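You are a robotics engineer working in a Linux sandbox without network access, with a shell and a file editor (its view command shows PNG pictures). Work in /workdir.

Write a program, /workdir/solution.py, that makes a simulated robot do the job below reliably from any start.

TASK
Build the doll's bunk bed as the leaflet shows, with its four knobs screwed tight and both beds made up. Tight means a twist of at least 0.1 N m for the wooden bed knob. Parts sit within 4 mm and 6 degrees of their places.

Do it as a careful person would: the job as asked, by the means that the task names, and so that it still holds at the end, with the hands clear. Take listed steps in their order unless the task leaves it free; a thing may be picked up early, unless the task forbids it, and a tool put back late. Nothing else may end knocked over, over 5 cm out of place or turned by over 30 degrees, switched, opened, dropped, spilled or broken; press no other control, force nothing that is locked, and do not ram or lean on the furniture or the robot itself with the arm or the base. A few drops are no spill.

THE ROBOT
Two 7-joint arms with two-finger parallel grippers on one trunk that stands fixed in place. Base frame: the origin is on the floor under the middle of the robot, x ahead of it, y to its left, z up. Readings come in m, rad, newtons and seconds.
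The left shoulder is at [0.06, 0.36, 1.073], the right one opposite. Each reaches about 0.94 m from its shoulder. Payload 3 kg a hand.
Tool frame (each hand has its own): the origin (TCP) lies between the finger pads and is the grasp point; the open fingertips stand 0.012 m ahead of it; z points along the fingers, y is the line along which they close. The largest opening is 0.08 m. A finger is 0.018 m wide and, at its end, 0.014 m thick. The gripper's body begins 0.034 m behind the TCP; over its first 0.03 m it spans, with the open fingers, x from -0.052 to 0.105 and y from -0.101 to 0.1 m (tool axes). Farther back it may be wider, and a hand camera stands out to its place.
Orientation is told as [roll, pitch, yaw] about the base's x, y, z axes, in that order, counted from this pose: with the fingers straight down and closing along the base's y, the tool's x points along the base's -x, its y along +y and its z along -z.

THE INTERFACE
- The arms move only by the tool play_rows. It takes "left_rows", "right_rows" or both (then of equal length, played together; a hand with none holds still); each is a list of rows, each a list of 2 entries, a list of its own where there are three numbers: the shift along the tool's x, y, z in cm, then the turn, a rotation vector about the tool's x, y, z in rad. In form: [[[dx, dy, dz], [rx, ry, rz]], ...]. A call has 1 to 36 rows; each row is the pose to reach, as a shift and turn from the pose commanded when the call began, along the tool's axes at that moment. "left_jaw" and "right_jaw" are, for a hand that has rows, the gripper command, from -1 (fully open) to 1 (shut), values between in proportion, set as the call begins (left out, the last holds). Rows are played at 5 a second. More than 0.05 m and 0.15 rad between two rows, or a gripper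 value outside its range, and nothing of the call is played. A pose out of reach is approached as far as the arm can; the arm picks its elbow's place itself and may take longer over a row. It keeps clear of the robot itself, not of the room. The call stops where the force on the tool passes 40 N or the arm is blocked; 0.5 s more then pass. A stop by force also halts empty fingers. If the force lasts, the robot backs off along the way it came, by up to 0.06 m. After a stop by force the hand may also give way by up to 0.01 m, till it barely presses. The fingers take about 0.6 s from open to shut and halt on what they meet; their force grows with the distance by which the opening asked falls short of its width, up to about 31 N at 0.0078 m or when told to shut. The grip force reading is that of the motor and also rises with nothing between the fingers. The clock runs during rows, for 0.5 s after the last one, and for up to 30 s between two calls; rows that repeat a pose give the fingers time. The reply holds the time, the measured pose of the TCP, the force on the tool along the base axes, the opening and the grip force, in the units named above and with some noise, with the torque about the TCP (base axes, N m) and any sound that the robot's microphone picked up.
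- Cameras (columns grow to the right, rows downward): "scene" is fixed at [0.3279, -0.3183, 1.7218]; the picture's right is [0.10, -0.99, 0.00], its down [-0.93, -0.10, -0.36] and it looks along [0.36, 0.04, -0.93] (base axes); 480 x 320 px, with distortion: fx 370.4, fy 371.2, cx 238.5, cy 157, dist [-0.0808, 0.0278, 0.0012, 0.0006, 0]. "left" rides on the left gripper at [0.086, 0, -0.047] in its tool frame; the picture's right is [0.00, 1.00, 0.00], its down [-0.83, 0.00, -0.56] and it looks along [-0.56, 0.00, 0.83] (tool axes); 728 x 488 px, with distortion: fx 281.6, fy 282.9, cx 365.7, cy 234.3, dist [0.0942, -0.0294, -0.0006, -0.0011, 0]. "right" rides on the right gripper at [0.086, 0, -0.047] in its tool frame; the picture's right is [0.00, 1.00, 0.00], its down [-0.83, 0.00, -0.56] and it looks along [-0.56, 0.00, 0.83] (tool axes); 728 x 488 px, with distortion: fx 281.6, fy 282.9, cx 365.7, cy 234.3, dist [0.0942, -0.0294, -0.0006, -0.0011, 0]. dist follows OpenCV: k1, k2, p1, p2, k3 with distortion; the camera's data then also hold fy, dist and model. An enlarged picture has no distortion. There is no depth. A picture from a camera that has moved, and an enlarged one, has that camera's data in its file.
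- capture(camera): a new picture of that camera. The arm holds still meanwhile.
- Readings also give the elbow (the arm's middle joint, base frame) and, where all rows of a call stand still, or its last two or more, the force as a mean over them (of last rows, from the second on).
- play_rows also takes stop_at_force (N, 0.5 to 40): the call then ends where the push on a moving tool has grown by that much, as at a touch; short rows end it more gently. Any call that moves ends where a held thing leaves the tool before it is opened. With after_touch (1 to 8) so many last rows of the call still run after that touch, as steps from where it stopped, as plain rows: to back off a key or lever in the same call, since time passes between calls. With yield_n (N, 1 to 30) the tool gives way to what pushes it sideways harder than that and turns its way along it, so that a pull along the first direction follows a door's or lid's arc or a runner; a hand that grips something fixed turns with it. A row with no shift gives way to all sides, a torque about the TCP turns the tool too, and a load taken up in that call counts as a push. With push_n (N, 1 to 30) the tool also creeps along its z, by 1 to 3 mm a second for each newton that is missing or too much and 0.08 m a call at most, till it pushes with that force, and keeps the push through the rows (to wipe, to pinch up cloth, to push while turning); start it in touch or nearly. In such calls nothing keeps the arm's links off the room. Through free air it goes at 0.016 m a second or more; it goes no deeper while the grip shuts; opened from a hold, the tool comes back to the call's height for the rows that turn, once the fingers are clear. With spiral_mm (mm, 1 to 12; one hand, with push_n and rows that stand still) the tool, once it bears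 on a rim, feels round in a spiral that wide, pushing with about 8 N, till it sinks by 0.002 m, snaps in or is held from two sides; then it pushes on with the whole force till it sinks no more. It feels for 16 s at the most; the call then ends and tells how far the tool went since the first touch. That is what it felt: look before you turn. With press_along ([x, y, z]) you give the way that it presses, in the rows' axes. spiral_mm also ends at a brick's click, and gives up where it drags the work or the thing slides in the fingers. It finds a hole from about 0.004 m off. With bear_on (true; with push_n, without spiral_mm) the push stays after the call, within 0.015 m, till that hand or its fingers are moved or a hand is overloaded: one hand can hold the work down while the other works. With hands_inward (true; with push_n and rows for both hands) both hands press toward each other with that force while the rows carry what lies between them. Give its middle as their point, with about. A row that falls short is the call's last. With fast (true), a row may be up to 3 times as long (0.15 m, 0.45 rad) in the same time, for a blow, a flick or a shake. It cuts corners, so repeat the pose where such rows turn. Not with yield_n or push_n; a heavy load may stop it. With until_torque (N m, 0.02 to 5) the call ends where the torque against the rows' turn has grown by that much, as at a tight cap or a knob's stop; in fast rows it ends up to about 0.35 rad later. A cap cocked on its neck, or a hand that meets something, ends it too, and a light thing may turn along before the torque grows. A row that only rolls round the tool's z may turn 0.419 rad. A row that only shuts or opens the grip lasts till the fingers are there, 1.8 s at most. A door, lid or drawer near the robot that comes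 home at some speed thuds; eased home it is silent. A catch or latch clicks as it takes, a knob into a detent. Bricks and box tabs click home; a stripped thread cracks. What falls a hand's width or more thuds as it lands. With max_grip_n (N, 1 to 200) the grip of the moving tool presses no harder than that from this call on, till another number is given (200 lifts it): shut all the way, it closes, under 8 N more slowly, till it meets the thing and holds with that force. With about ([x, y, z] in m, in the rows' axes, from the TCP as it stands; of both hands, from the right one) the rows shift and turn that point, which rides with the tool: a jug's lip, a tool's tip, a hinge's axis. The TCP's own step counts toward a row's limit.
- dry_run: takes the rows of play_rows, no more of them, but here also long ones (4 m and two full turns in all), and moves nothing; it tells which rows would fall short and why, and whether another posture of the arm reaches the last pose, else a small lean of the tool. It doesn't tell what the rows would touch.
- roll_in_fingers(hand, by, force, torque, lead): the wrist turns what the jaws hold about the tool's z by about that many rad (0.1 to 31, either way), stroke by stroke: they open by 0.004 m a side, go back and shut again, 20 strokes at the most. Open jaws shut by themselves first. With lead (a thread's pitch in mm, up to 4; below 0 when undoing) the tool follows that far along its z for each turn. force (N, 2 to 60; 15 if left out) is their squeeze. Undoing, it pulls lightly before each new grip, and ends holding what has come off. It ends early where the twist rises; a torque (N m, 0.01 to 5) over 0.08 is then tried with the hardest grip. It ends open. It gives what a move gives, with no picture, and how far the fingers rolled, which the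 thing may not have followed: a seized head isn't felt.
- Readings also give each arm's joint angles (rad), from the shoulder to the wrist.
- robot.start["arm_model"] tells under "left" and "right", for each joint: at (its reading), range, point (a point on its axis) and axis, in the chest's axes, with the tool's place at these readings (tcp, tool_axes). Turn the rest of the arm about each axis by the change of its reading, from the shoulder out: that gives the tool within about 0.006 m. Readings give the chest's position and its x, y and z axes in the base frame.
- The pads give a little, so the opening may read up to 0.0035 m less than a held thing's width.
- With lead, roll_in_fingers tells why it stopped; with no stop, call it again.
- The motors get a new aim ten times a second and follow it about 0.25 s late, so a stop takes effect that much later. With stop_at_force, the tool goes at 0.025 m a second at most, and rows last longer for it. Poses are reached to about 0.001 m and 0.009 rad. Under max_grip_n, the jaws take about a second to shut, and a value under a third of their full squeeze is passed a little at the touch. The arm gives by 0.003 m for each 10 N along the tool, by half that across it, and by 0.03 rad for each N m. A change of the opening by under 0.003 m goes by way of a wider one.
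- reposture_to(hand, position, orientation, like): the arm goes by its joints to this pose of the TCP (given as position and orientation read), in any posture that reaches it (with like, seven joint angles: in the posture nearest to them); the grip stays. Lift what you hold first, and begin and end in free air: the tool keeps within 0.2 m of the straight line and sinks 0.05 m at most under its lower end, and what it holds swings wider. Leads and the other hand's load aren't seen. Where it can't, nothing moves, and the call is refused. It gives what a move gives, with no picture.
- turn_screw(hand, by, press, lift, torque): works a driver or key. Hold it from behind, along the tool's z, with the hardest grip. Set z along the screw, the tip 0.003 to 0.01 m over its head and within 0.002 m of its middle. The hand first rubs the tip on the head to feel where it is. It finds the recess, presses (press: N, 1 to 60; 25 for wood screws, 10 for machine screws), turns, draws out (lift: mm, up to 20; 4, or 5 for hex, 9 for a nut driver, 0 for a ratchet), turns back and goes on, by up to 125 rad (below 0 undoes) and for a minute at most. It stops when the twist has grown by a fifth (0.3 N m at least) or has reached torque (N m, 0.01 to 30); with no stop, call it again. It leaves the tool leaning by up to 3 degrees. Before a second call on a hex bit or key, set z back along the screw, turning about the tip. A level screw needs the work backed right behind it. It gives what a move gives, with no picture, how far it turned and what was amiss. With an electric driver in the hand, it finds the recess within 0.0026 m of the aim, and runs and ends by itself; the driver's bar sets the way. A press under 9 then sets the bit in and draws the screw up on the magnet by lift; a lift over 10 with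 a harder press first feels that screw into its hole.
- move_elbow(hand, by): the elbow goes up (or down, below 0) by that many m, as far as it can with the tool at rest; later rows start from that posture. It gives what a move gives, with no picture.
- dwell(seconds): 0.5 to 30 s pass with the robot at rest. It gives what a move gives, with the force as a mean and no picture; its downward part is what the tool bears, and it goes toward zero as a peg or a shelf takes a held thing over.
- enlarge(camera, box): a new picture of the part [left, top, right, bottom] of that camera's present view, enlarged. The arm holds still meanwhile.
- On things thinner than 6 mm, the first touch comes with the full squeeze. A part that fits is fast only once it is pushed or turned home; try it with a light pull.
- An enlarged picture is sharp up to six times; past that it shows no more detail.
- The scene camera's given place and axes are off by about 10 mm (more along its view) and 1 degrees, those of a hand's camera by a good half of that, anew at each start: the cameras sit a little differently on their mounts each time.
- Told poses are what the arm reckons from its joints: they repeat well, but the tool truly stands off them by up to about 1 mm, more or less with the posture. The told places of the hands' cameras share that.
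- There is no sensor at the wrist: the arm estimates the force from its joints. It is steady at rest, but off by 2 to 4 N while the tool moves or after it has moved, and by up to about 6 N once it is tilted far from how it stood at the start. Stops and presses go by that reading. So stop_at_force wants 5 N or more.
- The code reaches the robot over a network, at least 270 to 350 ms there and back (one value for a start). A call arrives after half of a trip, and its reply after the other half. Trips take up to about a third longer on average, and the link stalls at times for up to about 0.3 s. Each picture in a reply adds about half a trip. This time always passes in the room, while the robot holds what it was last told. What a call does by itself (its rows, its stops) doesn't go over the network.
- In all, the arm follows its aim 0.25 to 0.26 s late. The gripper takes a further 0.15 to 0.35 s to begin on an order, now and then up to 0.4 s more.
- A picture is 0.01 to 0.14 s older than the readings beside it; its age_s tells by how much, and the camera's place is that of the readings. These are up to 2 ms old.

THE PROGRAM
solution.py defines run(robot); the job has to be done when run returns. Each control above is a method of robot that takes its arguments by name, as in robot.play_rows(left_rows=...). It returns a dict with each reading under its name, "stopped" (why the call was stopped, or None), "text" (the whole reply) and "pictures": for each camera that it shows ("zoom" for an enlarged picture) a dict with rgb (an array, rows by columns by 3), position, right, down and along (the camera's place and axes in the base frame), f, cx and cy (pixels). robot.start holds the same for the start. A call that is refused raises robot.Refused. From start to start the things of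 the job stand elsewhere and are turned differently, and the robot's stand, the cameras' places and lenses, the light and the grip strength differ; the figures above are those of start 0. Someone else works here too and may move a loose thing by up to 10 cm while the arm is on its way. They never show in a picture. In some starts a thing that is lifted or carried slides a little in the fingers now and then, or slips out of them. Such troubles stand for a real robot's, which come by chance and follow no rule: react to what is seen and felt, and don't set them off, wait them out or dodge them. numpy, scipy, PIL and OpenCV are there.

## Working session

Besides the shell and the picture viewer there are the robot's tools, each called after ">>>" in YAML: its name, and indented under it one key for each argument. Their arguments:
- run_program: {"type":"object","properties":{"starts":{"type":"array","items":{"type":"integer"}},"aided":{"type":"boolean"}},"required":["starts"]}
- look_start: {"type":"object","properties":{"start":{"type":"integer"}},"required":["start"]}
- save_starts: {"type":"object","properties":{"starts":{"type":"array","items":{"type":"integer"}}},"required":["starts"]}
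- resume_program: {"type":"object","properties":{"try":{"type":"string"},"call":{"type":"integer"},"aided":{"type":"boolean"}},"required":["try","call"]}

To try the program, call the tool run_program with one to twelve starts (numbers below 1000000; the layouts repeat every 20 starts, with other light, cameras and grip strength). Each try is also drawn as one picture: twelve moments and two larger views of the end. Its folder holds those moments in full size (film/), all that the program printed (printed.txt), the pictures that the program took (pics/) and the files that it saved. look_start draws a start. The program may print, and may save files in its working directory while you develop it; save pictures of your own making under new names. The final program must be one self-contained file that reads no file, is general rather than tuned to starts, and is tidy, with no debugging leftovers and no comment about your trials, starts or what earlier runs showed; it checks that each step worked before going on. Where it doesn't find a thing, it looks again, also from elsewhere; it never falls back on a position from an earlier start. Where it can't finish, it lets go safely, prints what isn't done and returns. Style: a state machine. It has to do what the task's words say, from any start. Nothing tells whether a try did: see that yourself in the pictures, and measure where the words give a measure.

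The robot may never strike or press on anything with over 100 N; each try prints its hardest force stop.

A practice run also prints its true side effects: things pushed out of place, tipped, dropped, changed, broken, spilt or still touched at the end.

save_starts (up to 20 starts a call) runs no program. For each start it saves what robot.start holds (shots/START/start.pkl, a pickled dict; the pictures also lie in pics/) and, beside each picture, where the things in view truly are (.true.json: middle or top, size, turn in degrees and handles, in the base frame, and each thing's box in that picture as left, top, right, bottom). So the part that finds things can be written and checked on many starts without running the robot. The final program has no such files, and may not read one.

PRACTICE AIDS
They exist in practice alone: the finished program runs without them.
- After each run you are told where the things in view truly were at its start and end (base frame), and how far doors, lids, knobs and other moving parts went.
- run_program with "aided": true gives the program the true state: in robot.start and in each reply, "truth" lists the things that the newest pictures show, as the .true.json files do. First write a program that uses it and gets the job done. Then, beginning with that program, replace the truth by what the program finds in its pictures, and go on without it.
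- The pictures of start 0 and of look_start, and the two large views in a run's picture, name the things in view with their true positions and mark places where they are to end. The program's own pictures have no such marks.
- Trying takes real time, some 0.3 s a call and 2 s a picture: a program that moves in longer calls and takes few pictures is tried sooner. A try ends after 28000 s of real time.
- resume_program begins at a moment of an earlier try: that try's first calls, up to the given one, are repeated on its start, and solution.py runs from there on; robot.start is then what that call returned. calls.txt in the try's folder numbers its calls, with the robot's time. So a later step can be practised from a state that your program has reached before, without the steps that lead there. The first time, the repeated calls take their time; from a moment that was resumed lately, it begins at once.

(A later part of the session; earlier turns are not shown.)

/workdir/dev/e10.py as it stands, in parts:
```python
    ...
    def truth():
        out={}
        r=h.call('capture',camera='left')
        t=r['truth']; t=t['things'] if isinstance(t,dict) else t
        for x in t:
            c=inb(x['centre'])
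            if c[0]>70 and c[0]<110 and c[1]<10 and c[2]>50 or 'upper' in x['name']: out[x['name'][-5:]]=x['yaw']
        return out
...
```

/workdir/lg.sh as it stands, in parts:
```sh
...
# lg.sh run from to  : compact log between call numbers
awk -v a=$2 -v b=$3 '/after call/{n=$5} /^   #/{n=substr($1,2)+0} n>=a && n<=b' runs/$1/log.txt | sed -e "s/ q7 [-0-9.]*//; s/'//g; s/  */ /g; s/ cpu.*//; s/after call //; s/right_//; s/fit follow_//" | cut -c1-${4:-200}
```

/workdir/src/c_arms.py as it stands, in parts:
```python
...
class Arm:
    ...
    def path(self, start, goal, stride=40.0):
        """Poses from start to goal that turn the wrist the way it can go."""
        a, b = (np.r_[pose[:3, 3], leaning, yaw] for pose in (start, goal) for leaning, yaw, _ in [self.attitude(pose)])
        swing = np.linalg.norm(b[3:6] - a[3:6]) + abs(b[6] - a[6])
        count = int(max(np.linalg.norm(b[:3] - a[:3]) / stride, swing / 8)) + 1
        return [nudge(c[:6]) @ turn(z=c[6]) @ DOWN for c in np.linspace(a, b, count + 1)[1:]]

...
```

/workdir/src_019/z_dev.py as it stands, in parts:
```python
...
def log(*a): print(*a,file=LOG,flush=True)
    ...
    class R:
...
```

>>> run_program:
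  starts: [40,41,42,43,44,45,46,47,48,49,50,51]
  aided: true

```text
start 40: the program ran to its end; ended at 1161 s after 482 calls; force stops 2, the hardest at 40 N; side effects: none; picture: runs/020_start40/film.png
truly, at the start (base frame, m): upper bunk frame middle [0.898, -0.339, 0.737], turned -45.0 degrees; bed post middle [0.488, 0.099, 0.788], turned -45.0 degrees; bed post middle [0.53, 0.057, 0.788], turned -45.0 degrees; bed post middle [0.573, 0.014, 0.788], turned -45.0 degrees; bed post middle [0.615, -0.028, 0.788], turned -45.0 degrees; doll mattress middle [0.795, -0.392, 0.74], turned -45.0 degrees; blue doll pillow middle [0.885, -0.482, 0.737], turned -45.0 degrees; doll mattress middle [0.728, -0.46, 0.74], turned -45.0 degrees; purple doll pillow middle [0.818, -0.549, 0.737], turned -45.0 degrees; guard rail middle [0.467, -0.156, 0.749], turned -45.0 degrees; bunk ladder middle [0.368, -0.064, 0.798], turned -45.0 degrees; wooden bed knob middle [0.438, 0.049, 0.739], turned -45.0 degrees; wooden bed knob middle [0.481, 0.007, 0.739], turned -45.0 degrees; wooden bed knob middle [0.523, -0.035, 0.739], turned -45.0 degrees; wooden bed knob middle [0.566, -0.078, 0.739], turned -45.0 degrees; green project board middle [0.647, -0.223, 0.738], turned -45.0 degrees
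truly, at the end (base frame, m): upper bunk frame middle [0.669, -0.198, 0.852], turned -45.0 degrees; bed post middle [0.579, -0.161, 0.811], turned -51.0 degrees; bed post middle [0.704, -0.288, 0.811], turned -51.0 degrees; bed post middle [0.633, -0.108, 0.811], turned -51.0 degrees; bed post middle [0.758, -0.235, 0.811], turned -51.0 degrees; doll mattress middle [0.668, -0.198, 0.761], turned -45.0 degrees; blue doll pillow middle [0.627, -0.159, 0.78], turned -45.0 degrees; doll mattress middle [0.668, -0.199, 0.86], turned -46.0 degrees; purple doll pillow middle [0.629, -0.157, 0.879], turned -46.0 degrees; guard rail middle [0.627, -0.206, 0.869], turned -45.0 degrees; bunk ladder middle [0.679, -0.264, 0.798], turned -45.0 degrees; wooden bed knob middle [0.704, -0.288, 0.87], turned -38.0 degrees; wooden bed knob middle [0.633, -0.108, 0.87], turned -94.0 degrees; wooden bed knob middle [0.579, -0.161, 0.87], turned -29.0 degrees; wooden bed knob middle [0.758, -0.235, 0.87], turned -26.0 degrees
approach: the blue pillow is not where it was
grasp: the fingers missed the knob
tighten_knobs: the left hand did not arrive: it fell short
align: the bed is not where it was
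The bunk bed is built.
t 1161.1 calls 482 cpu 77

start 41: the program ran to its end; ended at 278 s after 147 calls; force stops 0; side effects: none; picture: runs/020_start41/film.png
truly, at the start (base frame, m): upper bunk frame middle [0.898, -0.34, 0.737], turned -45.0 degrees; bed post middle [0.488, 0.099, 0.788], turned -45.0 degrees; bed post middle [0.53, 0.056, 0.788], turned -45.0 degrees; bed post middle [0.573, 0.014, 0.788], turned -45.0 degrees; bed post middle [0.615, -0.028, 0.788], turned -45.0 degrees; doll mattress middle [0.795, -0.393, 0.74], turned -45.0 degrees; blue doll pillow middle [0.885, -0.482, 0.737], turned -45.0 degrees; doll mattress middle [0.728, -0.46, 0.74], turned -45.0 degrees; purple doll pillow middle [0.818, -0.55, 0.737], turned -45.0 degrees; guard rail middle [0.467, -0.156, 0.749], turned -45.0 degrees; bunk ladder middle [0.368, -0.064, 0.798], turned -45.0 degrees; wooden bed knob middle [0.438, 0.049, 0.739], turned -45.0 degrees; wooden bed knob middle [0.481, 0.007, 0.739], turned -45.0 degrees; wooden bed knob middle [0.523, -0.035, 0.739], turned -45.0 degrees; wooden bed knob middle [0.566, -0.078, 0.739], turned -45.0 degrees; doll bunk leaflet middle [0.829, -0.016, 0.853], turned -46.0 degrees
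truly, at the end (base frame, m): upper bunk frame middle [0.898, -0.34, 0.737], turned -45.0 degrees; bed post middle [0.579, -0.165, 0.811], turned -45.0 degrees; bed post middle [0.704, -0.291, 0.811], turned -45.0 degrees; bed post middle [0.633, -0.112, 0.811], turned -46.0 degrees; bed post middle [0.758, -0.238, 0.811], turned -45.0 degrees; doll mattress middle [0.801, -0.363, 0.74], turned -48.0 degrees; blue doll pillow middle [0.628, -0.16, 0.78], turned -45.0 degrees; doll mattress middle [0.668, -0.202, 0.761], turned -45.0 degrees; purple doll pillow middle [0.818, -0.55, 0.737], turned -45.0 degrees; guard rail middle [0.467, -0.156, 0.749], turned -45.0 degrees; bunk ladder middle [0.368, -0.064, 0.798], turned -45.0 degrees; wooden bed knob middle [0.438, 0.049, 0.739], turned -45.0 degrees; wooden bed knob middle [0.481, 0.007, 0.739], turned -45.0 degrees; wooden bed knob middle [0.523, -0.035, 0.739], turned -45.0 degrees; wooden bed knob middle [0.566, -0.078, 0.739], turned -45.0 degrees; lower bunk frame middle [0.668, -0.202, 0.749], turned -45.0 degrees
approach: the mattress is not where it was
choose: there is no way to take the upper frame
choose: there is no way to take the upper frame
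choose: there is no way to take the upper frame
choose: there is no way to take the upper frame
choose: there is no way to take the upper frame
t 277.7 calls 147 cpu 46

start 42: the program ran to its end; ended at 1260 s after 495 calls; force stops 1, the hardest at 40 N; side effects: none; picture: runs/020_start42/film.png
truly, at the start (base frame, m): upper bunk frame middle [0.898, -0.339, 0.737], turned -45.0 degrees; bed post middle [0.488, 0.099, 0.788], turned -45.0 degrees; bed post middle [0.53, 0.057, 0.788], turned -45.0 degrees; bed post middle [0.573, 0.014, 0.788], turned -45.0 degrees; bed post middle [0.615, -0.028, 0.788], turned -45.0 degrees; doll mattress middle [0.795, -0.392, 0.74], turned -45.0 degrees; blue doll pillow middle [0.885, -0.482, 0.737], turned -45.0 degrees; doll mattress middle [0.728, -0.46, 0.74], turned -45.0 degrees; purple doll pillow middle [0.818, -0.549, 0.737], turned -45.0 degrees; guard rail middle [0.467, -0.156, 0.749], turned -45.0 degrees; bunk ladder middle [0.368, -0.064, 0.798], turned -45.0 degrees; wooden bed knob middle [0.438, 0.049, 0.739], turned -45.0 degrees; wooden bed knob middle [0.481, 0.007, 0.739], turned -45.0 degrees; wooden bed knob middle [0.523, -0.035, 0.739], turned -45.0 degrees; wooden bed knob middle [0.566, -0.078, 0.739], turned -45.0 degrees; doll bunk leaflet middle [0.846, -0.034, 0.853], turned -44.0 degrees
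truly, at the end (base frame, m): upper bunk frame middle [0.674, -0.194, 0.852], turned -45.0 degrees; bed post middle [0.584, -0.157, 0.811], turned -51.0 degrees; bed post middle [0.708, -0.284, 0.811], turned -51.0 degrees; bed post middle [0.638, -0.104, 0.811], turned -49.0 degrees; bed post middle [0.763, -0.231, 0.811], turned -51.0 degrees; doll mattress middle [0.673, -0.194, 0.761], turned -45.0 degrees; blue doll pillow middle [0.633, -0.152, 0.78], turned -45.0 degrees; doll mattress middle [0.675, -0.194, 0.86], turned -46.0 degrees; purple doll pillow middle [0.633, -0.152, 0.879], turned -46.0 degrees; guard rail middle [0.633, -0.201, 0.869], turned -45.0 degrees; bunk ladder middle [0.683, -0.259, 0.798], turned -46.0 degrees; wooden bed knob middle [0.708, -0.284, 0.87], turned -146.0 degrees; wooden bed knob middle [0.638, -0.104, 0.87], turned -82.0 degrees; wooden bed knob middle [0.584, -0.157, 0.87], turned -32.0 degrees; wooden bed knob middle [0.763, -0.231, 0.87], turned -18.0 degrees
carry: the upper frame slipped out of the fingers
recover: the right hand did not arrive: stopped in row 1 (right hand): the held thing left the tool; the commanded pose is now the measured one
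check: the knob does not sit right
tighten_knobs: the left hand did not arrive: it fell short
align: the bed is not where it was
The bunk bed is built.
t 1259.5 calls 495 cpu 78

start 43: the program ran to its end; ended at 1135 s after 460 calls; force stops 0; side effects: none; picture: runs/020_start43/film.png
truly, at the start (base frame, m): upper bunk frame middle [0.898, -0.339, 0.737], turned -45.0 degrees; bed post middle [0.488, 0.099, 0.788], turned -45.0 degrees; bed post middle [0.53, 0.057, 0.788], turned -45.0 degrees; bed post middle [0.573, 0.014, 0.788], turned -45.0 degrees; bed post middle [0.615, -0.028, 0.788], turned -45.0 degrees; doll mattress middle [0.795, -0.392, 0.74], turned -45.0 degrees; blue doll pillow middle [0.885, -0.482, 0.737], turned -45.0 degrees; doll mattress middle [0.728, -0.46, 0.74], turned -45.0 degrees; purple doll pillow middle [0.818, -0.549, 0.737], turned -45.0 degrees; guard rail middle [0.467, -0.156, 0.749], turned -45.0 degrees; bunk ladder middle [0.368, -0.064, 0.798], turned -45.0 degrees; wooden bed knob middle [0.438, 0.049, 0.739], turned -45.0 degrees; wooden bed knob middle [0.481, 0.007, 0.739], turned -45.0 degrees; wooden bed knob middle [0.523, -0.035, 0.739], turned -45.0 degrees; wooden bed knob middle [0.566, -0.078, 0.739], turned -45.0 degrees; green project board middle [0.647, -0.223, 0.738], turned -45.0 degrees
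truly, at the end (base frame, m): upper bunk frame middle [0.672, -0.198, 0.852], turned -47.0 degrees; bed post middle [0.584, -0.158, 0.811], turned -52.0 degrees; bed post middle [0.705, -0.289, 0.811], turned -52.0 degrees; bed post middle [0.64, -0.107, 0.811], turned -53.0 degrees; bed post middle [0.76, -0.237, 0.811], turned -52.0 degrees; doll mattress middle [0.672, -0.198, 0.761], turned -47.0 degrees; blue doll pillow middle [0.633, -0.155, 0.78], turned -47.0 degrees; doll mattress middle [0.673, -0.198, 0.86], turned -47.0 degrees; purple doll pillow middle [0.634, -0.156, 0.879], turned -47.0 degrees; guard rail middle [0.633, -0.204, 0.874], turned -49.0 degrees; bunk ladder middle [0.679, -0.264, 0.798], turned -47.0 degrees; wooden bed knob middle [0.705, -0.289, 0.87], turned -30.0 degrees; wooden bed knob middle [0.64, -0.107, 0.87], turned -97.0 degrees; wooden bed knob middle [0.584, -0.158, 0.87], turned -24.0 degrees; wooden bed knob middle [0.76, -0.237, 0.87], turned -11.0 degrees
tighten_knobs: the left hand did not arrive: it fell short
grasp: the right hand did not arrive: stopped in row 4 (right hand): the held thing left the tool; the commanded pose is now the measured one
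align: the bed is not where it was
The bunk bed is built.
t 1135.0 calls 460 cpu 73

start 44: the program ran to its end; ended at 1197 s after 465 calls; force stops 0; side effects: none; picture: runs/020_start44/film.png
truly, at the start (base frame, m): upper bunk frame middle [0.898, -0.339, 0.737], turned -45.0 degrees; bed post middle [0.488, 0.099, 0.788], turned -45.0 degrees; bed post middle [0.53, 0.057, 0.788], turned -45.0 degrees; bed post middle [0.573, 0.014, 0.788], turned -45.0 degrees; bed post middle [0.615, -0.028, 0.788], turned -45.0 degrees; doll mattress middle [0.795, -0.392, 0.74], turned -45.0 degrees; blue doll pillow middle [0.885, -0.482, 0.737], turned -45.0 degrees; doll mattress middle [0.728, -0.46, 0.74], turned -45.0 degrees; purple doll pillow middle [0.818, -0.549, 0.737], turned -45.0 degrees; guard rail middle [0.467, -0.156, 0.749], turned -45.0 degrees; bunk ladder middle [0.368, -0.064, 0.798], turned -45.0 degrees; wooden bed knob middle [0.438, 0.049, 0.739], turned -45.0 degrees; wooden bed knob middle [0.481, 0.007, 0.739], turned -45.0 degrees; wooden bed knob middle [0.523, -0.035, 0.739], turned -45.0 degrees; wooden bed knob middle [0.566, -0.078, 0.739], turned -45.0 degrees; doll bunk leaflet middle [0.859, -0.026, 0.853], turned -44.0 degrees
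truly, at the end (base frame, m): upper bunk frame middle [0.673, -0.197, 0.852], turned -50.0 degrees; bed post middle [0.586, -0.153, 0.811], turned -55.0 degrees; bed post middle [0.701, -0.289, 0.811], turned -53.0 degrees; bed post middle [0.644, -0.104, 0.811], turned -46.0 degrees; bed post middle [0.759, -0.24, 0.811], turned -55.0 degrees; doll mattress middle [0.673, -0.197, 0.761], turned -49.0 degrees; blue doll pillow middle [0.636, -0.155, 0.78], turned -49.0 degrees; doll mattress middle [0.672, -0.197, 0.86], turned -50.0 degrees; purple doll pillow middle [0.635, -0.153, 0.879], turned -51.0 degrees; guard rail middle [0.631, -0.201, 0.869], turned -50.0 degrees; bunk ladder middle [0.677, -0.263, 0.798], turned -49.0 degrees; wooden bed knob middle [0.701, -0.289, 0.87], turned -28.0 degrees; wooden bed knob middle [0.644, -0.104, 0.87], turned -83.0 degrees; wooden bed knob middle [0.586, -0.153, 0.87], turned -29.0 degrees; wooden bed knob middle [0.759, -0.24, 0.87], turned -86.0 degrees
tighten_knobs: the left hand did not arrive: it fell short
align: the bed is not where it was
The bunk bed is built.
t 1196.8 calls 465 cpu 65

start 45: the program ran to its end; ended at 1117 s after 445 calls; force stops 0; side effects: none; picture: runs/020_start45/film.png
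truly, at the start (base frame, m): upper bunk frame middle [0.898, -0.339, 0.737], turned -45.0 degrees; bed post middle [0.488, 0.099, 0.788], turned -45.0 degrees; bed post middle [0.53, 0.057, 0.788], turned -45.0 degrees; bed post middle [0.573, 0.014, 0.788], turned -45.0 degrees; bed post middle [0.615, -0.028, 0.788], turned -45.0 degrees; doll mattress middle [0.795, -0.392, 0.74], turned -45.0 degrees; blue doll pillow middle [0.885, -0.482, 0.737], turned -45.0 degrees; doll mattress middle [0.728, -0.46, 0.74], turned -45.0 degrees; purple doll pillow middle [0.818, -0.549, 0.737], turned -45.0 degrees; guard rail middle [0.467, -0.156, 0.749], turned -45.0 degrees; bunk ladder middle [0.368, -0.064, 0.798], turned -45.0 degrees; wooden bed knob middle [0.438, 0.049, 0.739], turned -45.0 degrees; wooden bed knob middle [0.481, 0.007, 0.739], turned -45.0 degrees; wooden bed knob middle [0.523, -0.035, 0.739], turned -45.0 degrees; wooden bed knob middle [0.566, -0.078, 0.739], turned -45.0 degrees; green project board middle [0.647, -0.223, 0.738], turned -45.0 degrees
truly, at the end (base frame, m): upper bunk frame middle [0.669, -0.203, 0.852], turned -48.0 degrees; bed post middle [0.582, -0.161, 0.811], turned -53.0 degrees; bed post middle [0.7, -0.294, 0.811], turned -50.0 degrees; bed post middle [0.639, -0.111, 0.811], turned -49.0 degrees; bed post middle [0.757, -0.244, 0.811], turned -53.0 degrees; doll mattress middle [0.668, -0.203, 0.761], turned -48.0 degrees; blue doll pillow middle [0.631, -0.159, 0.78], turned -49.0 degrees; doll mattress middle [0.668, -0.203, 0.86], turned -49.0 degrees; purple doll pillow middle [0.631, -0.16, 0.879], turned -49.0 degrees; guard rail middle [0.627, -0.207, 0.869], turned -49.0 degrees; bunk ladder middle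 [0.674, -0.269, 0.798], turned -49.0 degrees; wooden bed knob middle [0.7, -0.294, 0.87], turned -30.0 degrees; wooden bed knob middle [0.639, -0.111, 0.87], turned -90.0 degrees; wooden bed knob middle [0.582, -0.161, 0.87], turned -27.0 degrees; wooden bed knob middle [0.757, -0.244, 0.87], turned -31.0 degrees
tighten_knobs: the left hand did not arrive: it fell short
align: the bed is not where it was
The bunk bed is built.
t 1116.9 calls 445 cpu 67

start 46: the program ran to its end; ended at 1178 s after 475 calls; force stops 0; side effects: db guard is still touched; picture: runs/020_start46/film.png
truly, at the start (base frame, m): upper bunk frame middle [0.898, -0.339, 0.737], turned -45.0 degrees; bed post middle [0.488, 0.099, 0.788], turned -45.0 degrees; bed post middle [0.53, 0.057, 0.788], turned -45.0 degrees; bed post middle [0.573, 0.014, 0.788], turned -45.0 degrees; bed post middle [0.615, -0.028, 0.788], turned -45.0 degrees; doll mattress middle [0.795, -0.392, 0.74], turned -45.0 degrees; blue doll pillow middle [0.885, -0.482, 0.737], turned -45.0 degrees; doll mattress middle [0.728, -0.46, 0.74], turned -45.0 degrees; purple doll pillow middle [0.818, -0.549, 0.737], turned -45.0 degrees; guard rail middle [0.467, -0.156, 0.749], turned -45.0 degrees; bunk ladder middle [0.368, -0.064, 0.798], turned -45.0 degrees; wooden bed knob middle [0.438, 0.049, 0.739], turned -45.0 degrees; wooden bed knob middle [0.481, 0.007, 0.739], turned -45.0 degrees; wooden bed knob middle [0.523, -0.035, 0.739], turned -45.0 degrees; wooden bed knob middle [0.566, -0.078, 0.739], turned -45.0 degrees; green project board middle [0.647, -0.223, 0.738], turned -45.0 degrees
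truly, at the end (base frame, m): upper bunk frame middle [0.677, -0.198, 0.852], turned -47.0 degrees; bed post middle [0.589, -0.157, 0.811], turned -52.0 degrees; bed post middle [0.708, -0.289, 0.811], turned -51.0 degrees; bed post middle [0.645, -0.106, 0.811], turned -51.0 degrees; bed post middle [0.765, -0.239, 0.811], turned -53.0 degrees; doll mattress middle [0.676, -0.198, 0.761], turned -48.0 degrees; blue doll pillow middle [0.639, -0.156, 0.78], turned -48.0 degrees; doll mattress middle [0.676, -0.198, 0.86], turned -48.0 degrees; purple doll pillow middle [0.638, -0.155, 0.879], turned -47.0 degrees; guard rail middle [0.635, -0.202, 0.914], turned -48.0 degrees; bunk ladder middle [0.685, -0.264, 0.798], turned -48.0 degrees; wooden bed knob middle [0.708, -0.289, 0.87], turned 59.0 degrees; wooden bed knob middle [0.645, -0.106, 0.87], turned -87.0 degrees; wooden bed knob middle [0.589, -0.157, 0.87], turned -27.0 degrees; wooden bed knob middle [0.765, -0.239, 0.87], turned -29.0 degrees; lower bunk frame middle [0.677, -0.198, 0.749], turned -48.0 degrees
grasp: the right hand did not arrive: stopped in row 4 (right hand): the held thing left the tool; the commanded pose is now the measured one
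align: the bed is not where it was
align: the bed is not where it was
align: the bed is not where it was
align: the bed is not where it was
align: the bed is not where it was
t 1177.5 calls 475 cpu 66

start 47: the program ran to its end; ended at 1091 s after 434 calls; force stops 0; side effects: none; picture: runs/020_start47/film.png
truly, at the start (base frame, m): upper bunk frame middle [0.898, -0.34, 0.737], turned -45.0 degrees; bed post middle [0.488, 0.099, 0.788], turned -45.0 degrees; bed post middle [0.53, 0.056, 0.788], turned -45.0 degrees; bed post middle [0.573, 0.014, 0.788], turned -45.0 degrees; bed post middle [0.615, -0.028, 0.788], turned -45.0 degrees; doll mattress middle [0.795, -0.393, 0.74], turned -45.0 degrees; blue doll pillow middle [0.885, -0.482, 0.737], turned -45.0 degrees; doll mattress middle [0.728, -0.46, 0.74], turned -45.0 degrees; purple doll pillow middle [0.818, -0.55, 0.737], turned -45.0 degrees; guard rail middle [0.467, -0.156, 0.749], turned -45.0 degrees; bunk ladder middle [0.368, -0.064, 0.798], turned -45.0 degrees; wooden bed knob middle [0.438, 0.049, 0.739], turned -45.0 degrees; wooden bed knob middle [0.481, 0.007, 0.739], turned -45.0 degrees; wooden bed knob middle [0.523, -0.035, 0.739], turned -45.0 degrees; wooden bed knob middle [0.566, -0.078, 0.739], turned -45.0 degrees; green project board middle [0.647, -0.223, 0.738], turned -45.0 degrees
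truly, at the end (base frame, m): upper bunk frame middle [0.668, -0.202, 0.852], turned -47.0 degrees; bed post middle [0.58, -0.163, 0.811], turned -52.0 degrees; bed post middle [0.701, -0.293, 0.811], turned -50.0 degrees; bed post middle [0.635, -0.111, 0.811], turned -53.0 degrees; bed post middle [0.756, -0.242, 0.811], turned -51.0 degrees; doll mattress middle [0.668, -0.202, 0.761], turned -47.0 degrees; blue doll pillow middle [0.629, -0.161, 0.78], turned -47.0 degrees; doll mattress middle [0.668, -0.203, 0.86], turned -47.0 degrees; purple doll pillow middle [0.629, -0.16, 0.879], turned -46.0 degrees; guard rail middle [0.627, -0.208, 0.869], turned -47.0 degrees; bunk ladder middle [0.676, -0.268, 0.798], turned -47.0 degrees; wooden bed knob middle [0.701, -0.293, 0.87], turned -23.0 degrees; wooden bed knob middle [0.635, -0.111, 0.87], turned -86.0 degrees; wooden bed knob middle [0.58, -0.163, 0.87], turned -33.0 degrees; wooden bed knob middle [0.756, -0.242, 0.87], turned -20.0 degrees
align: the bed is not where it was
The bunk bed is built.
t 1090.4 calls 434 cpu 66

start 48: the program ran to its end; ended at 1141 s after 453 calls; force stops 0; side effects: none; picture: runs/020_start48/film.png
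truly, at the start (base frame, m): upper bunk frame middle [0.898, -0.34, 0.737], turned -45.0 degrees; bed post middle [0.488, 0.099, 0.788], turned -45.0 degrees; bed post middle [0.53, 0.056, 0.788], turned -45.0 degrees; bed post middle [0.573, 0.014, 0.788], turned -45.0 degrees; bed post middle [0.615, -0.028, 0.788], turned -45.0 degrees; doll mattress middle [0.795, -0.393, 0.74], turned -45.0 degrees; blue doll pillow middle [0.885, -0.482, 0.737], turned -45.0 degrees; doll mattress middle [0.728, -0.46, 0.74], turned -45.0 degrees; purple doll pillow middle [0.818, -0.55, 0.737], turned -45.0 degrees; guard rail middle [0.467, -0.156, 0.749], turned -45.0 degrees; bunk ladder middle [0.368, -0.064, 0.798], turned -45.0 degrees; wooden bed knob middle [0.438, 0.049, 0.739], turned -45.0 degrees; wooden bed knob middle [0.481, 0.007, 0.739], turned -45.0 degrees; wooden bed knob middle [0.523, -0.035, 0.739], turned -45.0 degrees; wooden bed knob middle [0.566, -0.078, 0.739], turned -45.0 degrees; doll bunk leaflet middle [0.857, -0.03, 0.853], turned -46.0 degrees
truly, at the end (base frame, m): upper bunk frame middle [0.672, -0.203, 0.852], turned -50.0 degrees; bed post middle [0.586, -0.158, 0.811], turned -55.0 degrees; bed post middle [0.7, -0.294, 0.811], turned -54.0 degrees; bed post middle [0.643, -0.109, 0.811], turned -46.0 degrees; bed post middle [0.759, -0.245, 0.811], turned -51.0 degrees; doll mattress middle [0.671, -0.201, 0.761], turned -50.0 degrees; blue doll pillow middle [0.637, -0.157, 0.78], turned -50.0 degrees; doll mattress middle [0.673, -0.202, 0.86], turned -50.0 degrees; purple doll pillow middle [0.635, -0.158, 0.879], turned -50.0 degrees; guard rail middle [0.63, -0.206, 0.869], turned -50.0 degrees; bunk ladder middle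 [0.678, -0.268, 0.798], turned -50.0 degrees; wooden bed knob middle [0.7, -0.294, 0.87], turned -21.0 degrees; wooden bed knob middle [0.643, -0.109, 0.87], turned -86.0 degrees; wooden bed knob middle [0.586, -0.158, 0.87], turned -30.0 degrees; wooden bed knob middle [0.759, -0.245, 0.87], turned -29.0 degrees
carry: the blue pillow slipped out of the fingers
tighten_knobs: the left hand did not arrive: it fell short
The bunk bed is built.
t 1140.4 calls 453 cpu 68

start 49: the program ran to its end; ended at 1227 s after 485 calls; force stops 1, the hardest at 40 N; side effects: none; picture: runs/020_start49/film.png
truly, at the start (base frame, m): upper bunk frame middle [0.898, -0.339, 0.737], turned -45.0 degrees; bed post middle [0.488, 0.099, 0.788], turned -45.0 degrees; bed post middle [0.53, 0.057, 0.788], turned -45.0 degrees; bed post middle [0.573, 0.014, 0.788], turned -45.0 degrees; bed post middle [0.615, -0.028, 0.788], turned -45.0 degrees; doll mattress middle [0.795, -0.392, 0.74], turned -45.0 degrees; blue doll pillow middle [0.885, -0.482, 0.737], turned -45.0 degrees; doll mattress middle [0.728, -0.46, 0.74], turned -45.0 degrees; purple doll pillow middle [0.818, -0.549, 0.737], turned -45.0 degrees; guard rail middle [0.467, -0.156, 0.749], turned -45.0 degrees; bunk ladder middle [0.368, -0.064, 0.798], turned -45.0 degrees; wooden bed knob middle [0.438, 0.049, 0.739], turned -45.0 degrees; wooden bed knob middle [0.481, 0.007, 0.739], turned -45.0 degrees; wooden bed knob middle [0.523, -0.035, 0.739], turned -45.0 degrees; wooden bed knob middle [0.566, -0.078, 0.739], turned -45.0 degrees; green project board middle [0.647, -0.223, 0.738], turned -45.0 degrees
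truly, at the end (base frame, m): upper bunk frame middle [0.678, -0.189, 0.852], turned -53.0 degrees; bed post middle [0.594, -0.14, 0.811], turned -58.0 degrees; bed post middle [0.7, -0.283, 0.811], turned -56.0 degrees; bed post middle [0.655, -0.095, 0.811], turned -59.0 degrees; bed post middle [0.761, -0.238, 0.811], turned -58.0 degrees; doll mattress middle [0.677, -0.189, 0.761], turned -53.0 degrees; blue doll pillow middle [0.644, -0.145, 0.78], turned -53.0 degrees; doll mattress middle [0.678, -0.189, 0.86], turned -53.0 degrees; purple doll pillow middle [0.644, -0.143, 0.879], turned -53.0 degrees; guard rail middle [0.636, -0.191, 0.869], turned -54.0 degrees; bunk ladder middle [0.678, -0.254, 0.798], turned -54.0 degrees; wooden bed knob middle [0.7, -0.283, 0.87], turned -30.0 degrees; wooden bed knob middle [0.655, -0.095, 0.87], turned -92.0 degrees; wooden bed knob middle [0.594, -0.14, 0.87], turned -28.0 degrees; wooden bed knob middle [0.761, -0.238, 0.87], turned -53.0 degrees
tighten_knobs: the fingers missed a knob
align: the bed is not where it was
The bunk bed is built.
t 1227.0 calls 485 cpu 75

start 50: the program ran to its end; ended at 1144 s after 459 calls; force stops 0; side effects: db guard is still touched; picture: runs/020_start50/film.png
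truly, at the start (base frame, m): upper bunk frame middle [0.898, -0.339, 0.737], turned -45.0 degrees; bed post middle [0.488, 0.099, 0.788], turned -45.0 degrees; bed post middle [0.53, 0.057, 0.788], turned -45.0 degrees; bed post middle [0.573, 0.014, 0.788], turned -45.0 degrees; bed post middle [0.615, -0.028, 0.788], turned -45.0 degrees; doll mattress middle [0.795, -0.392, 0.74], turned -45.0 degrees; blue doll pillow middle [0.885, -0.482, 0.737], turned -45.0 degrees; doll mattress middle [0.728, -0.46, 0.74], turned -45.0 degrees; purple doll pillow middle [0.818, -0.549, 0.737], turned -45.0 degrees; guard rail middle [0.467, -0.156, 0.749], turned -45.0 degrees; bunk ladder middle [0.368, -0.064, 0.798], turned -45.0 degrees; wooden bed knob middle [0.438, 0.049, 0.739], turned -45.0 degrees; wooden bed knob middle [0.481, 0.007, 0.739], turned -45.0 degrees; wooden bed knob middle [0.523, -0.035, 0.739], turned -45.0 degrees; wooden bed knob middle [0.566, -0.078, 0.739], turned -45.0 degrees; doll bunk leaflet middle [0.863, -0.035, 0.853], turned -49.0 degrees
truly, at the end (base frame, m): upper bunk frame middle [0.673, -0.2, 0.852], turned -46.0 degrees; bed post middle [0.707, -0.29, 0.811], turned -51.0 degrees; bed post middle [0.637, -0.11, 0.811], turned -46.0 degrees; bed post middle [0.762, -0.237, 0.811], turned -51.0 degrees; doll mattress middle [0.673, -0.2, 0.761], turned -45.0 degrees; blue doll pillow middle [0.632, -0.16, 0.78], turned -45.0 degrees; doll mattress middle [0.672, -0.2, 0.86], turned -46.0 degrees; purple doll pillow middle [0.632, -0.158, 0.879], turned -45.0 degrees; guard rail middle [0.632, -0.208, 0.918], turned -46.0 degrees; bunk ladder middle [0.681, -0.265, 0.798], turned -46.0 degrees; wooden bed knob middle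 [0.707, -0.29, 0.87], turned -28.0 degrees; wooden bed knob middle [0.637, -0.11, 0.87], turned -82.0 degrees; wooden bed knob middle [0.583, -0.163, 0.87], turned -24.0 degrees; wooden bed knob middle [0.762, -0.237, 0.87], turned -23.0 degrees; lower bunk frame middle [0.672, -0.2, 0.749], turned -46.0 degrees; green project board middle [0.648, -0.223, 0.738], turned -45.0 degrees
tighten_knobs: the left hand did not arrive: it fell short
align: the bed is not where it was
align: the bed is not where it was
align: the bed is not where it was
align: the bed is not where it was
align: the bed is not where it was
t 1143.1 calls 459 cpu 67

start 51: the program ran to its end; ended at 1113 s after 442 calls; force stops 0; side effects: none; picture: runs/020_start51/film.png
truly, at the start (base frame, m): upper bunk frame middle [0.898, -0.34, 0.737], turned -45.0 degrees; bed post middle [0.488, 0.099, 0.788], turned -45.0 degrees; bed post middle [0.53, 0.056, 0.788], turned -45.0 degrees; bed post middle [0.573, 0.014, 0.788], turned -45.0 degrees; bed post middle [0.615, -0.028, 0.788], turned -45.0 degrees; doll mattress middle [0.795, -0.393, 0.74], turned -45.0 degrees; blue doll pillow middle [0.885, -0.482, 0.737], turned -45.0 degrees; doll mattress middle [0.728, -0.46, 0.74], turned -45.0 degrees; purple doll pillow middle [0.818, -0.55, 0.737], turned -45.0 degrees; guard rail middle [0.467, -0.156, 0.749], turned -45.0 degrees; bunk ladder middle [0.368, -0.064, 0.798], turned -45.0 degrees; wooden bed knob middle [0.438, 0.049, 0.739], turned -45.0 degrees; wooden bed knob middle [0.481, 0.007, 0.739], turned -45.0 degrees; wooden bed knob middle [0.523, -0.035, 0.739], turned -45.0 degrees; wooden bed knob middle [0.566, -0.078, 0.739], turned -45.0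 degrees; doll bunk leaflet middle [0.879, -0.04, 0.853], turned -44.0 degrees
truly, at the end (base frame, m): upper bunk frame middle [0.671, -0.198, 0.852], turned -48.0 degrees; bed post middle [0.582, -0.157, 0.811], turned -53.0 degrees; bed post middle [0.702, -0.288, 0.811], turned -51.0 degrees; bed post middle [0.638, -0.106, 0.811], turned -54.0 degrees; bed post middle [0.758, -0.237, 0.811], turned -52.0 degrees; doll mattress middle [0.669, -0.198, 0.761], turned -48.0 degrees; blue doll pillow middle [0.632, -0.155, 0.78], turned -48.0 degrees; doll mattress middle [0.67, -0.197, 0.86], turned -47.0 degrees; purple doll pillow middle [0.631, -0.156, 0.879], turned -47.0 degrees; guard rail middle [0.629, -0.203, 0.869], turned -48.0 degrees; bunk ladder middle [0.678, -0.264, 0.798], turned -47.0 degrees; wooden bed knob middle [0.702, -0.288, 0.87], turned -31.0 degrees; wooden bed knob middle [0.638, -0.106, 0.87], turned -91.0 degrees; wooden bed knob middle [0.582, -0.157, 0.87], turned -38.0 degrees; wooden bed knob middle [0.758, -0.237, 0.87], turned -23.0 degrees
tighten_knobs: the left hand did not arrive: it fell short
The bunk bed is built.
t 1112.5 calls 442 cpu 66
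```

```bash
cd /workdir && cat > dev/end.py <<'E'
import sys,glob,pickle,numpy as np
def load(d):
    f=open(d+'/truth.pkl','rb'); L=[]
    try:
        while True: L.append(pickle.load(f))
    except EOFError: pass
    return L
if __name__=='__main__':
  for d in sorted(glob.glob(f'/workdir/runs/{sys.argv[1]}_*')):
    L=load(d); last={}
    for n,t,T in L[-40:]:
        for x in T:
            if 'centre' in x: last[(x['name'],tuple(np.round(np.array(x['centre'])/0.05).astype(int)))]=x
    T=list(last.values()); fr=[x for x in T if 'upper' in x['name']][-1]
    g=[l for l in open(d+'/log.txt') if 'max_grip_n\': 200' in l][0].split(' g ')[1].split()[0]
    print(d[-7:],'grip',g,'frame',fr['yaw'],'posts',[x['yaw']-fr['yaw'] for x in T if 'post' in x['name']],'knobs',[x['yaw']-fr['yaw'] for x in T if 'knob' in x['name']])
E
python dev/end.py 020; grep -h TROUBLE runs/020_*/log.txt | sort | uniq -c | sort -rn | cut -c1-150
```

```text
start40 grip 31.0 frame -45.0 posts [-6.0, -6.0, -6.0, -6.0] knobs [7.0, -49.0, 16.0, 19.0]
start41 grip 36.9 frame -45.0 posts [0.0, 0.0, -1.0, 0.0, 0.0] knobs [0.0, 0.0, 0.0, 0.0]
start42 grip 19.6 frame -45.0 posts [-6.0, -6.0, -4.0, -6.0] knobs [-101.0, -37.0, 13.0, 27.0]
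start43 grip 26.1 frame -47.0 posts [-5.0, -5.0, -6.0, -5.0] knobs [17.0, -50.0, 23.0, 36.0]
start44 grip 42.0 frame -50.0 posts [-5.0, -3.0, 4.0, -5.0] knobs [22.0, -33.0, 21.0, -36.0]
start45 grip 44.2 frame -48.0 posts [-5.0, -2.0, -1.0, -5.0] knobs [18.0, -42.0, 21.0, 17.0]
start46 grip 28.5 frame -47.0 posts [-5.0, -4.0, -4.0, -6.0] knobs [106.0, -40.0, 20.0, 18.0]
start47 grip 22.1 frame -47.0 posts [-5.0, -3.0, -6.0, -4.0] knobs [24.0, -39.0, 14.0, 27.0]
start48 grip 27.4 frame -50.0 posts [-5.0, -4.0, 4.0, -1.0] knobs [29.0, -36.0, 20.0, 21.0]
start49 grip 40.5 frame -53.0 posts [-5.0, -3.0, -6.0, -5.0] knobs [23.0, -39.0, 25.0, 0.0]
start50 grip 28.2 frame -46.0 posts [-4.0, -5.0, 0.0, -5.0] knobs [18.0, -36.0, 22.0, 23.0]
start51 grip 26.3 frame -48.0 posts [-5.0, -3.0, -6.0, -4.0] knobs [17.0, -43.0, 10.0, 25.0]
     17 TROUBLE the bed is not where it was
      8 TROUBLE the left hand did not arrive: it fell short
      5 TROUBLE there is no way to take the upper frame
      2 TROUBLE the right hand did not arrive: stopped in row 4 (right hand): the held thing left the tool; the commanded pose is now the measured one
      1 TROUBLE the upper frame slipped out of the fingers
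      1 TROUBLE the right hand did not arrive: stopped in row 1 (right hand): the held thing left the tool; the commanded pose is now the measured one
      1 TROUBLE the mattress is not where it was
      1 TROUBLE the knob does not sit right
      1 TROUBLE the fingers missed the knob
      1 TROUBLE the fingers missed a knob
      1 TROUBLE the blue pillow slipped out of the fingers
      1 TROUBLE the blue pillow is not where it was
```

```bash
cd /workdir && awk '/== tighten_knobs/{f=1} f' runs/020_start47/log.txt | sed -e "s/ q7 [-0-9.]*//; s/'//g; s/  */ /g; s/ cpu.*//; s/right_//; s/hand: right, //" | cut -c1-170 | sed -n 8,46p
```

```text
 fit follow_bed upper frame v[222] sup 0.89 [ -0.6 30.4 114.4 0. 0. -2.2] moved [ 1.4 0.3 -0.3 0. 0. -0.1]
 #223 t=554.3 r 1 {} [ 87. -11.7 170.7] wr 150 w 38.2 g 0.1 F [-0.4, 0.5, 0.6] Tz 0.21 
 #224 t=556.3 r 6 {stop_at_force: 8} [ 86.5 -10.8 148.1] wr 150 w 38.2 g 0.0 F [-1.1, -1.1, 2.2] Tz 0.07 
 #225 t=558.6 r 5 {jaw: 0.2} [ 87.1 -10.6 150. ] wr 150 w 32.2 g 0.2 F [-1.3, -1.3, -0.1] Tz 0.1 
 #226 t=559.6 r 1 {} [ 86.5 -11.2 148.1] wr 150 w 32.2 g 0.1 F [0.3, -1.1, 0.6] Tz 0.09 
 #227 t=561.1 r 1 {max_grip_n: 28, jaw: 1.0} [ 86.1 -11.3 148.3] wr 150 w 21.2 g 21.6 F [-0.7, -1.2, 0.7] Tz 0.07 
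 #228 t=568.4 r 22 {until_torque: 0.2} [ 87. -11.1 147.6] wr -150 w 21.2 g 22.0 F [-0.1, -3.4, 3.3] Tz 0.2 
 #229 t=573.0 r 17 {jaw: 0.2} [ 86.1 -10.8 149.2] wr 150 w 32.0 g 0.1 F [-0.3, -0.8, 0.6] Tz 0.01 
 #230 t=574.1 r 1 {} [ 87.9 -11.5 147.8] wr 150 w 32.0 g 0.0 F [-0.7, -1.6, 0.3] Tz 0.02 
 #231 t=575.5 r 1 {max_grip_n: 28, jaw: 1.0} [ 87.6 -11.5 147.9] wr 149 w 21.2 g 22.3 F [-0.4, -1.7, 0.0] Tz -0.02 
 #232 t=580.9 r 22 {until_torque: 0.2} [ 86.5 -11.3 147.7] wr -12 w 21.2 g 22.0 F [0.6, -1.4, 0.8] Tz 0.07 stopped in row 13 (right hand): the torque grew by the amount a
 #233 t=583.1 r 5 {jaw: 0.2} [ 86.8 -11.1 149.8] wr 0 w 32.0 g 0.0 F [-1.0, -1.8, 0.5] Tz 0.1 
 #234 t=584.2 r 1 {} [ 86.7 -11.3 147.6] wr 0 w 32.0 g 0.0 F [-1.4, -1.3, -0.2] Tz 0.05 
 #235 t=585.7 r 1 {max_grip_n: 28, jaw: 1.0} [ 86.5 -11.3 148. ] wr 0 w 21.2 g 22.6 F [-0.5, -1.5, -0.1] Tz 0.06 
 #236 t=592.1 r roll_in_fingers {by: 1.0, force: 28, torque: 0.13} [ 87.3 -10.6 148.2] wr -58 w 34.2 g 0.1 F [-0.9, -1.7, 0.7] Tz 0.07 [fingers rolled: 0.995, strokes: 1]
 #237 t=595.6 r 13 {jaw: 0.2} [ 87.6 -11.1 150.2] wr 150 w 32.2 g 0.1 F [-1.7, -0.7, 0.7] Tz 0.06 
 #238 t=596.7 r 1 {} [ 85.8 -10.9 148. ] wr 150 w 32.2 g 0.0 F [-0.3, -0.7, 0.9] Tz -0.04 
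 #239 t=598.1 r 1 {max_grip_n: 28, jaw: 1.0} [ 86.2 -11.4 147. ] wr 150 w 20.8 g 21.4 F [0.3, -1.5, 0.8] Tz 0.13 
 #240 t=602.5 r 22 {until_torque: 0.2} [ 87.3 -11.4 146.9] wr -41 w 20.2 g 21.9 F [0.1, -1.3, 1.6] Tz -0.02 stopped in row 15 (right hand): the torque grew by the amount 
 #241 t=604.9 r 6 {jaw: 0.2} [ 86.7 -11.5 148.5] wr 0 w 32.2 g 0.1 F [0.1, -0.9, 0.8] Tz -0.06 
 #242 t=605.9 r 1 {} [ 87.8 -11.5 148.6] wr 0 w 32.2 g 0.1 F [-0.4, -1.1, 1.2] Tz 0.07 
 #243 t=607.4 r 1 {max_grip_n: 28, jaw: 1.0} [ 86.9 -11.4 147.9] wr 0 w 20.4 g 21.8 F [-2.8, -1.0, 1.8] Tz 0.08 
 #244 t=618.8 r roll_in_fingers {by: 1.0, force: 28, torque: 0.13} [ 86.9 -12.2 148.6] wr -4 w 32.2 g 0.2 F [0.0, -1.3, 1.1] Tz 0.21 the twist at the wrist rose to the to
 #245 t=620.9 r 6 {jaw: 0.2} [ 86.5 -11.4 150.8] wr 30 w 32.2 g 0.0 F [-0.7, -1.5, 1.1] Tz 0.22 
 #246 t=621.9 r 1 {} [ 87.5 -11.7 146.9] wr 30 w 32.2 g 0.1 F [-0.7, -0.7, 1.6] Tz 0.19 
 #247 t=623.3 r 1 {max_grip_n: 28, jaw: 1.0} [ 87. -11.7 147.4] wr 30 w 21.0 g 22.1 F [-1.2, 0.0, 1.1] Tz 0.19 
 #248 t=625.6 r 7 {} [ 87.4 -11.3 147.4] wr 90 w 20.2 g 22.1 F [-1.5, -1.6, 1.8] Tz 0.06 
 #249 t=627.0 r 3 {} [ 87.1 -11.9 147.4] wr 84 w 20.2 g 22.0 F [-0.6, -0.9, 1.1] Tz 0.07 
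 #250 t=628.0 r 1 {} [ 87.5 -11.6 147.4] wr 84 w 20.2 g 21.9 F [-2.1, -0.8, 5.5] Tz 0.03 
 #251 t=631.3 r 12 {} [ 87.5 -10.9 145.7] wr -6 w 20.4 g 22.3 F [-1.0, -1.9, 3.2] Tz 0.29 
 #252 t=633.3 r 5 {jaw: 0.2} [ 88.2 -11.3 146.5] wr 0 w 32.2 g 0.0 F [-1.5, -0.2, 0.2] Tz 0.13 
 #253 t=634.4 r 1 {} [ 86.2 -11. 147.8] wr 0 w 32.2 g 0.0 F [-0.2, -0.1, 0.6] Tz 0.24 
 #254 t=635.6 r 1 {max_grip_n: 28, jaw: 1.0} [ 87.3 -11.3 148.2] wr 0 w 20.6 g 22.2 F [1.0, -2.2, 0.9] Tz 0.11 
 #255 t=647.5 r roll_in_fingers {by: 1.0, force: 28, torque: 0.13} [ 87.5 -11.2 148.6] wr -6 w 33.2 g 0.0 F [-0.3, -2.2, 0.6] Tz 0.14 the twist at the wrist rose to the t
 #256 t=652.6 r 21 {jaw: 0.05} [ 90.3 61.6 179.1] wr 142 w 38.2 g 0.0 F [-0.3, -1.6, 1.1] Tz 0.01 
 #257 t=654.2 r 4 {jaw: 0.05} [ 89.5 64.6 174.9] wr 150 w 38.2 g 0.1 F [0.1, -1.7, 2.6] Tz 0.13 
 fit follow_bed upper frame v[258] sup 0.90 [ -0.5 29.7 114.8 0. 0. -2.6] moved [ 0.1 -0.7 0. 0. 0. -0.4]
 #259 t=656.2 r 1 {} [ 89.8 64.1 171.3] wr 150 w 38.2 g 0.1 F [-1.3, -0.2, 0.7] Tz 0.07 
 #260 t=658.2 r 6 {stop_at_force: 8} [ 90.5 63.2 147.7] wr 150 w 38.2 g 0.0 F [0.7, -1.1, 2.2] Tz 0.13 
```

```bash
cd /workdir && cat > dev/tw.py <<'E'
import sys,re,numpy as np
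sys.path.insert(0,'/workdir/dev'); from end import load
from scipy.spatial.transform import Rotation as R
def seq(d,lo=0,hi=999):
    L={n:T for n,t,T in load(d)}; on=False; out=[]; line=''
    for l in open(d+'/log.txt'):
        if l.startswith('=='): on='tighten_knobs' in l
        m=re.match(r"\s+#(\d+) t=\S+ (\w) (\S+) (\{.*?\}) \[\s*(\S+)\s+(\S+)\s+(\S+?)\s*\] wr (\S+) .* w (\S+) g (\S+) F \[.*?, .*?, (\S+)\]",l)
        if not(on and m): continue
        n=int(m[1]); 
        if n not in L or float(m[10])<5 and m[3]!='roll_in_fingers' or float(m[9])<10 or 'max_grip' in m[4]: continue
        p=np.array([647,-222.5,0])+R.from_euler('z',-45,degrees=True).apply([float(m[5]),float(m[6]),0])
        def near(name):
            C=[x for x in L[n] if name in x['name'] and 'centre' in x]
            if not C: return None
            x=min(C,key=lambda x:np.linalg.norm(1000*np.array(x['centre'][:2])-p[:2]))
            return x if name=='upper' or np.linalg.norm(1000*np.array(x['centre'][:2])-p[:2])<15 else None
        po,kn,fr=near('post'),near('knob'),near('upper')
        key=(m[2],float(m[6])>30)
        if not out or out[-1][0]!=key: out.append([key,''])
        tag={'roll_in_fingers':'R'+('!' if 'rose' in l else ''),'22':'S'+('!' if 'stopped' in l else ''),'7':'back','3':'sq','1':'press','12':'re'}.get(m[3],m[3])
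        f=lambda x:'?' if x is None or fr is None else f"{(x['yaw']-fr['yaw']+180)%360-180:.0f}"
        out[-1][1]+=f" {tag}:{f(po)}/{f(kn)}"+(f"(F{m[11]})" if tag=='re' else '')
    for k,s in out: print(d[-2:],k[0],s)
for s in sys.argv[2:]: seq(f'/workdir/runs/{sys.argv[1]}_start{s}')
E
python dev/tw.py 020 40 42 43 44 45 47 48 49 50
```

```text
40 r  S:-5/74 S:-6/136 S:-5/6 R!:-6/6 back:-5/9 sq:-5/9 press:-5/9 re:-5/8(F1.4) R!:-5/8
40 r  S!:1/-179 R:-4/123 S:-6/-174 S!:-6/16 R!:-6/16 back:-3/74 sq:-5/69 press:-5/70 re:-5/19(F-0.9) R!:-5/19
40 l  S:-5/96 S:-6/155 S!:-6/24 R!:-6/23 back:-6/67 sq:-6/61 press:-6/61 re:-6/17(F3.2) R!:-6/16
40 l  S:-5/93 S:-5/154 S!:-5/-43 R!:-5/-44 back:-6/-18 sq:-6/-24 press:-6/-24 re:-6/-49(F-0.1) R!:-6/-49
42 r  S:-6/-48 S:-6/13 S!:-5/-100 R!:-5/-101 back:-6/-66 sq:-6/-72 press:-6/-72 re:-6/-101(F3.5) R!:-6/-101
42 r  S:-6/155 S:-6/-144 S!:-6/32 R!:-6/29 back:-5/74 sq:-5/68 press:-5/68 re:-5/30(F3.9) R!:-5/28
42 l  S:-5/78 S:-5/142 S:-6/12 R!:-6/12 back:-4/59 sq:-5/54 press:-5/54 re:-5/15(F0.4) R!:-5/14
42 l  S:-6/95 S:-5/156 S!:-6/-34 R!:-5/-37 back:2/19 sq:-4/13 press:-4/13 re:-4/-35(F3.1) R!:-4/-37
43 r  S:-6/76 S:-6/139 S!:-6/17 R!:-6/16 back:-4/74 sq:-5/69 press:-6/68 re:-5/19(F2.2) R!:-5/17
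43 r  S:-5/171 S:-5/-127 S:-6/37 R!:-6/36 back:-5/77 sq:-5/71 press:-5/71 re:-5/38(F1.3) R!:-5/36
43 l  S:-5/96 S:-5/156 S!:-5/32 R!:-5/29 back:-4/70 sq:-6/64 press:-6/64 re:-6/23(F1.5) R!:-6/23
43 l  S:-6/80 S:-6/146 S:-7/-51 R!:-7/-51 back:-6/-18 sq:-7/-20 press:-7/-20 re:-7/-50(F1.0) R!:-7/-50
44 r  S:-6/77 S:-6/139 S!:-6/28 R!:-6/25 back:3/78 sq:-3/72 press:-3/72 re:-3/21(F3.7) R!:-3/21
44 r  S:-6/96 S:-6/156 S!:-6/-32 R!:-6/-29 back:-5/32 sq:-5/26 press:-5/26 re:-5/-36(F1.9) R!:-5/-36
44 l  S!:-2/142 R:-3/91 S!:2/-78 R:2/-127 S!:-5/28 R!:-6/24 back:-6/63 sq:-6/59 press:-6/59 re:-6/22(F4.6) R!:-6/21
44 l  S!:-4/-56 R:-5/-112 S:-6/-52 S!:-1/37 R:-6/-20 S!:-5/-18 R!:-5/-28 back:4/32 sq:4/26 press:4/26 re:4/-32(F4.6) R!:4/-33
45 r  S:-6/74 S:-6/135 S!:-5/17 R!:-5/16 back:3/75 sq:-2/68 press:-2/68 re:-2/18(F4.6) R!:-2/18
45 r  S:-6/155 S:-5/-144 S!:-5/32 R!:-5/34 back:-4/79 sq:-5/73 press:-5/73 re:-5/18(F4.2) R!:-5/17
45 l  S:-5/92 S:-4/152 S!:-6/35 R!:-6/25 back:-5/62 sq:-5/56 press:-5/56 re:-4/24(F3.9) R!:-5/21
45 l  S:-5/94 S:-6/154 S!:-6/-32 R!:-5/-27 back:6/33 sq:0/27 press:0/27 re:0/-41(F5.5) R!:-1/-42
47 r  S:-5/74 S!:2/-86 R:-4/-143 S!:-6/35 R!:-6/26 back:3/75 sq:-3/69 press:-3/69 re:-3/26(F3.2) R!:-3/24
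47 r  S!:-4/-104 R:-4/-160 S:-6/-101 S!:-5/25 R!:-5/25 back:-3/74 sq:-4/69 press:-4/69 re:-4/30(F3.6) R!:-4/28
47 l  S:-5/74 S:-5/143 S:-6/13 R!:-6/13 back:-3/63 sq:-5/57 press:-5/57 re:-6/16(F2.6) R!:-5/14
47 l  S:-6/98 S:-6/158 S!:-5/-36 R!:-6/-38 back:-5/-19 sq:-5/-20 press:-6/-20 re:-6/-36(F3.5) R!:-6/-39
48 r  S:-5/91 S:-5/152 S!:-5/49 R!:-5/37 back:-4/78 sq:-4/72 press:-4/72 re:-4/30(F3.1) R!:-4/28
48 r  S:-5/153 S:-5/-147 S!:-6/35 R!:-5/34 back:4/82 sq:-2/76 press:-2/76 re:-2/21(F3.5) R!:-2/21
48 l  S:-5/92 S:-6/153 S!:-5/19 R!:-5/18 back:-4/62 sq:-5/56 press:-5/56 re:-5/22(F1.5) R!:-5/20
48 l  S:-5/92 S:-5/153 S!:-6/-23 R!:-6/-28 back:4/32 sq:3/26 press:3/26 re:4/-35(F4.6) R!:4/-37
49 r  S:-5/79 S:-5/144 S!:-4/62 R!:-4/30 back:-2/77 sq:-2/71 press:-2/71 re:-2/25(F4.0) R!:-2/23
49 r  S:-6/160 S:-6/-138 S!:0/-161 R:-4/144 S!:-6/32 R!:-6/29 back:-5/79 sq:-5/74 press:-5/74 re:-5/29(F3.2) R:-6/27 S!:-5/23 R!:-5/15 back:-4/74 sq:-5/68 press:-5/68 re:-6/14(F3.1) R!:-5/0
49 l  S:-5/70 S:-5/131 S!:-6/30 R!:-6/27 back:-4/69 sq:-5/64 press:-5/64 re:-5/27(F-1.3) R!:-5/25
49 l  S:-6/98 S:-5/160 S!:-6/-37 R!:-6/-38 back:-6/-15 sq:-6/-15 press:-6/-15 re:-6/-38(F0.4) R!:-6/-39
50 r  S:-5/78 S:-5/141 S!:-6/23 R!:-6/20 back:-5/74 sq:-5/68 press:-5/68 re:-5/18(F3.8) R!:-6/17
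50 r  S:-5/153 S:-6/-147 S!:-5/26 R!:-4/24 back:-3/77 sq:-5/71 press:-5/71 re:-5/25(F2.0) R!:-5/23
50 l  S:-6/95 S:-6/156 S!:-5/29 R!:-5/27 back:-4/67 sq:-5/61 press:-5/61 re:-5/23(F1.5) R!:-5/21
50 l  S:-5/96 S:-5/156 S!:-5/-13 R!:-5/-29 back:5/29 sq:0/23 press:0/23 re:0/-35(F1.9) R!:0/-37
```

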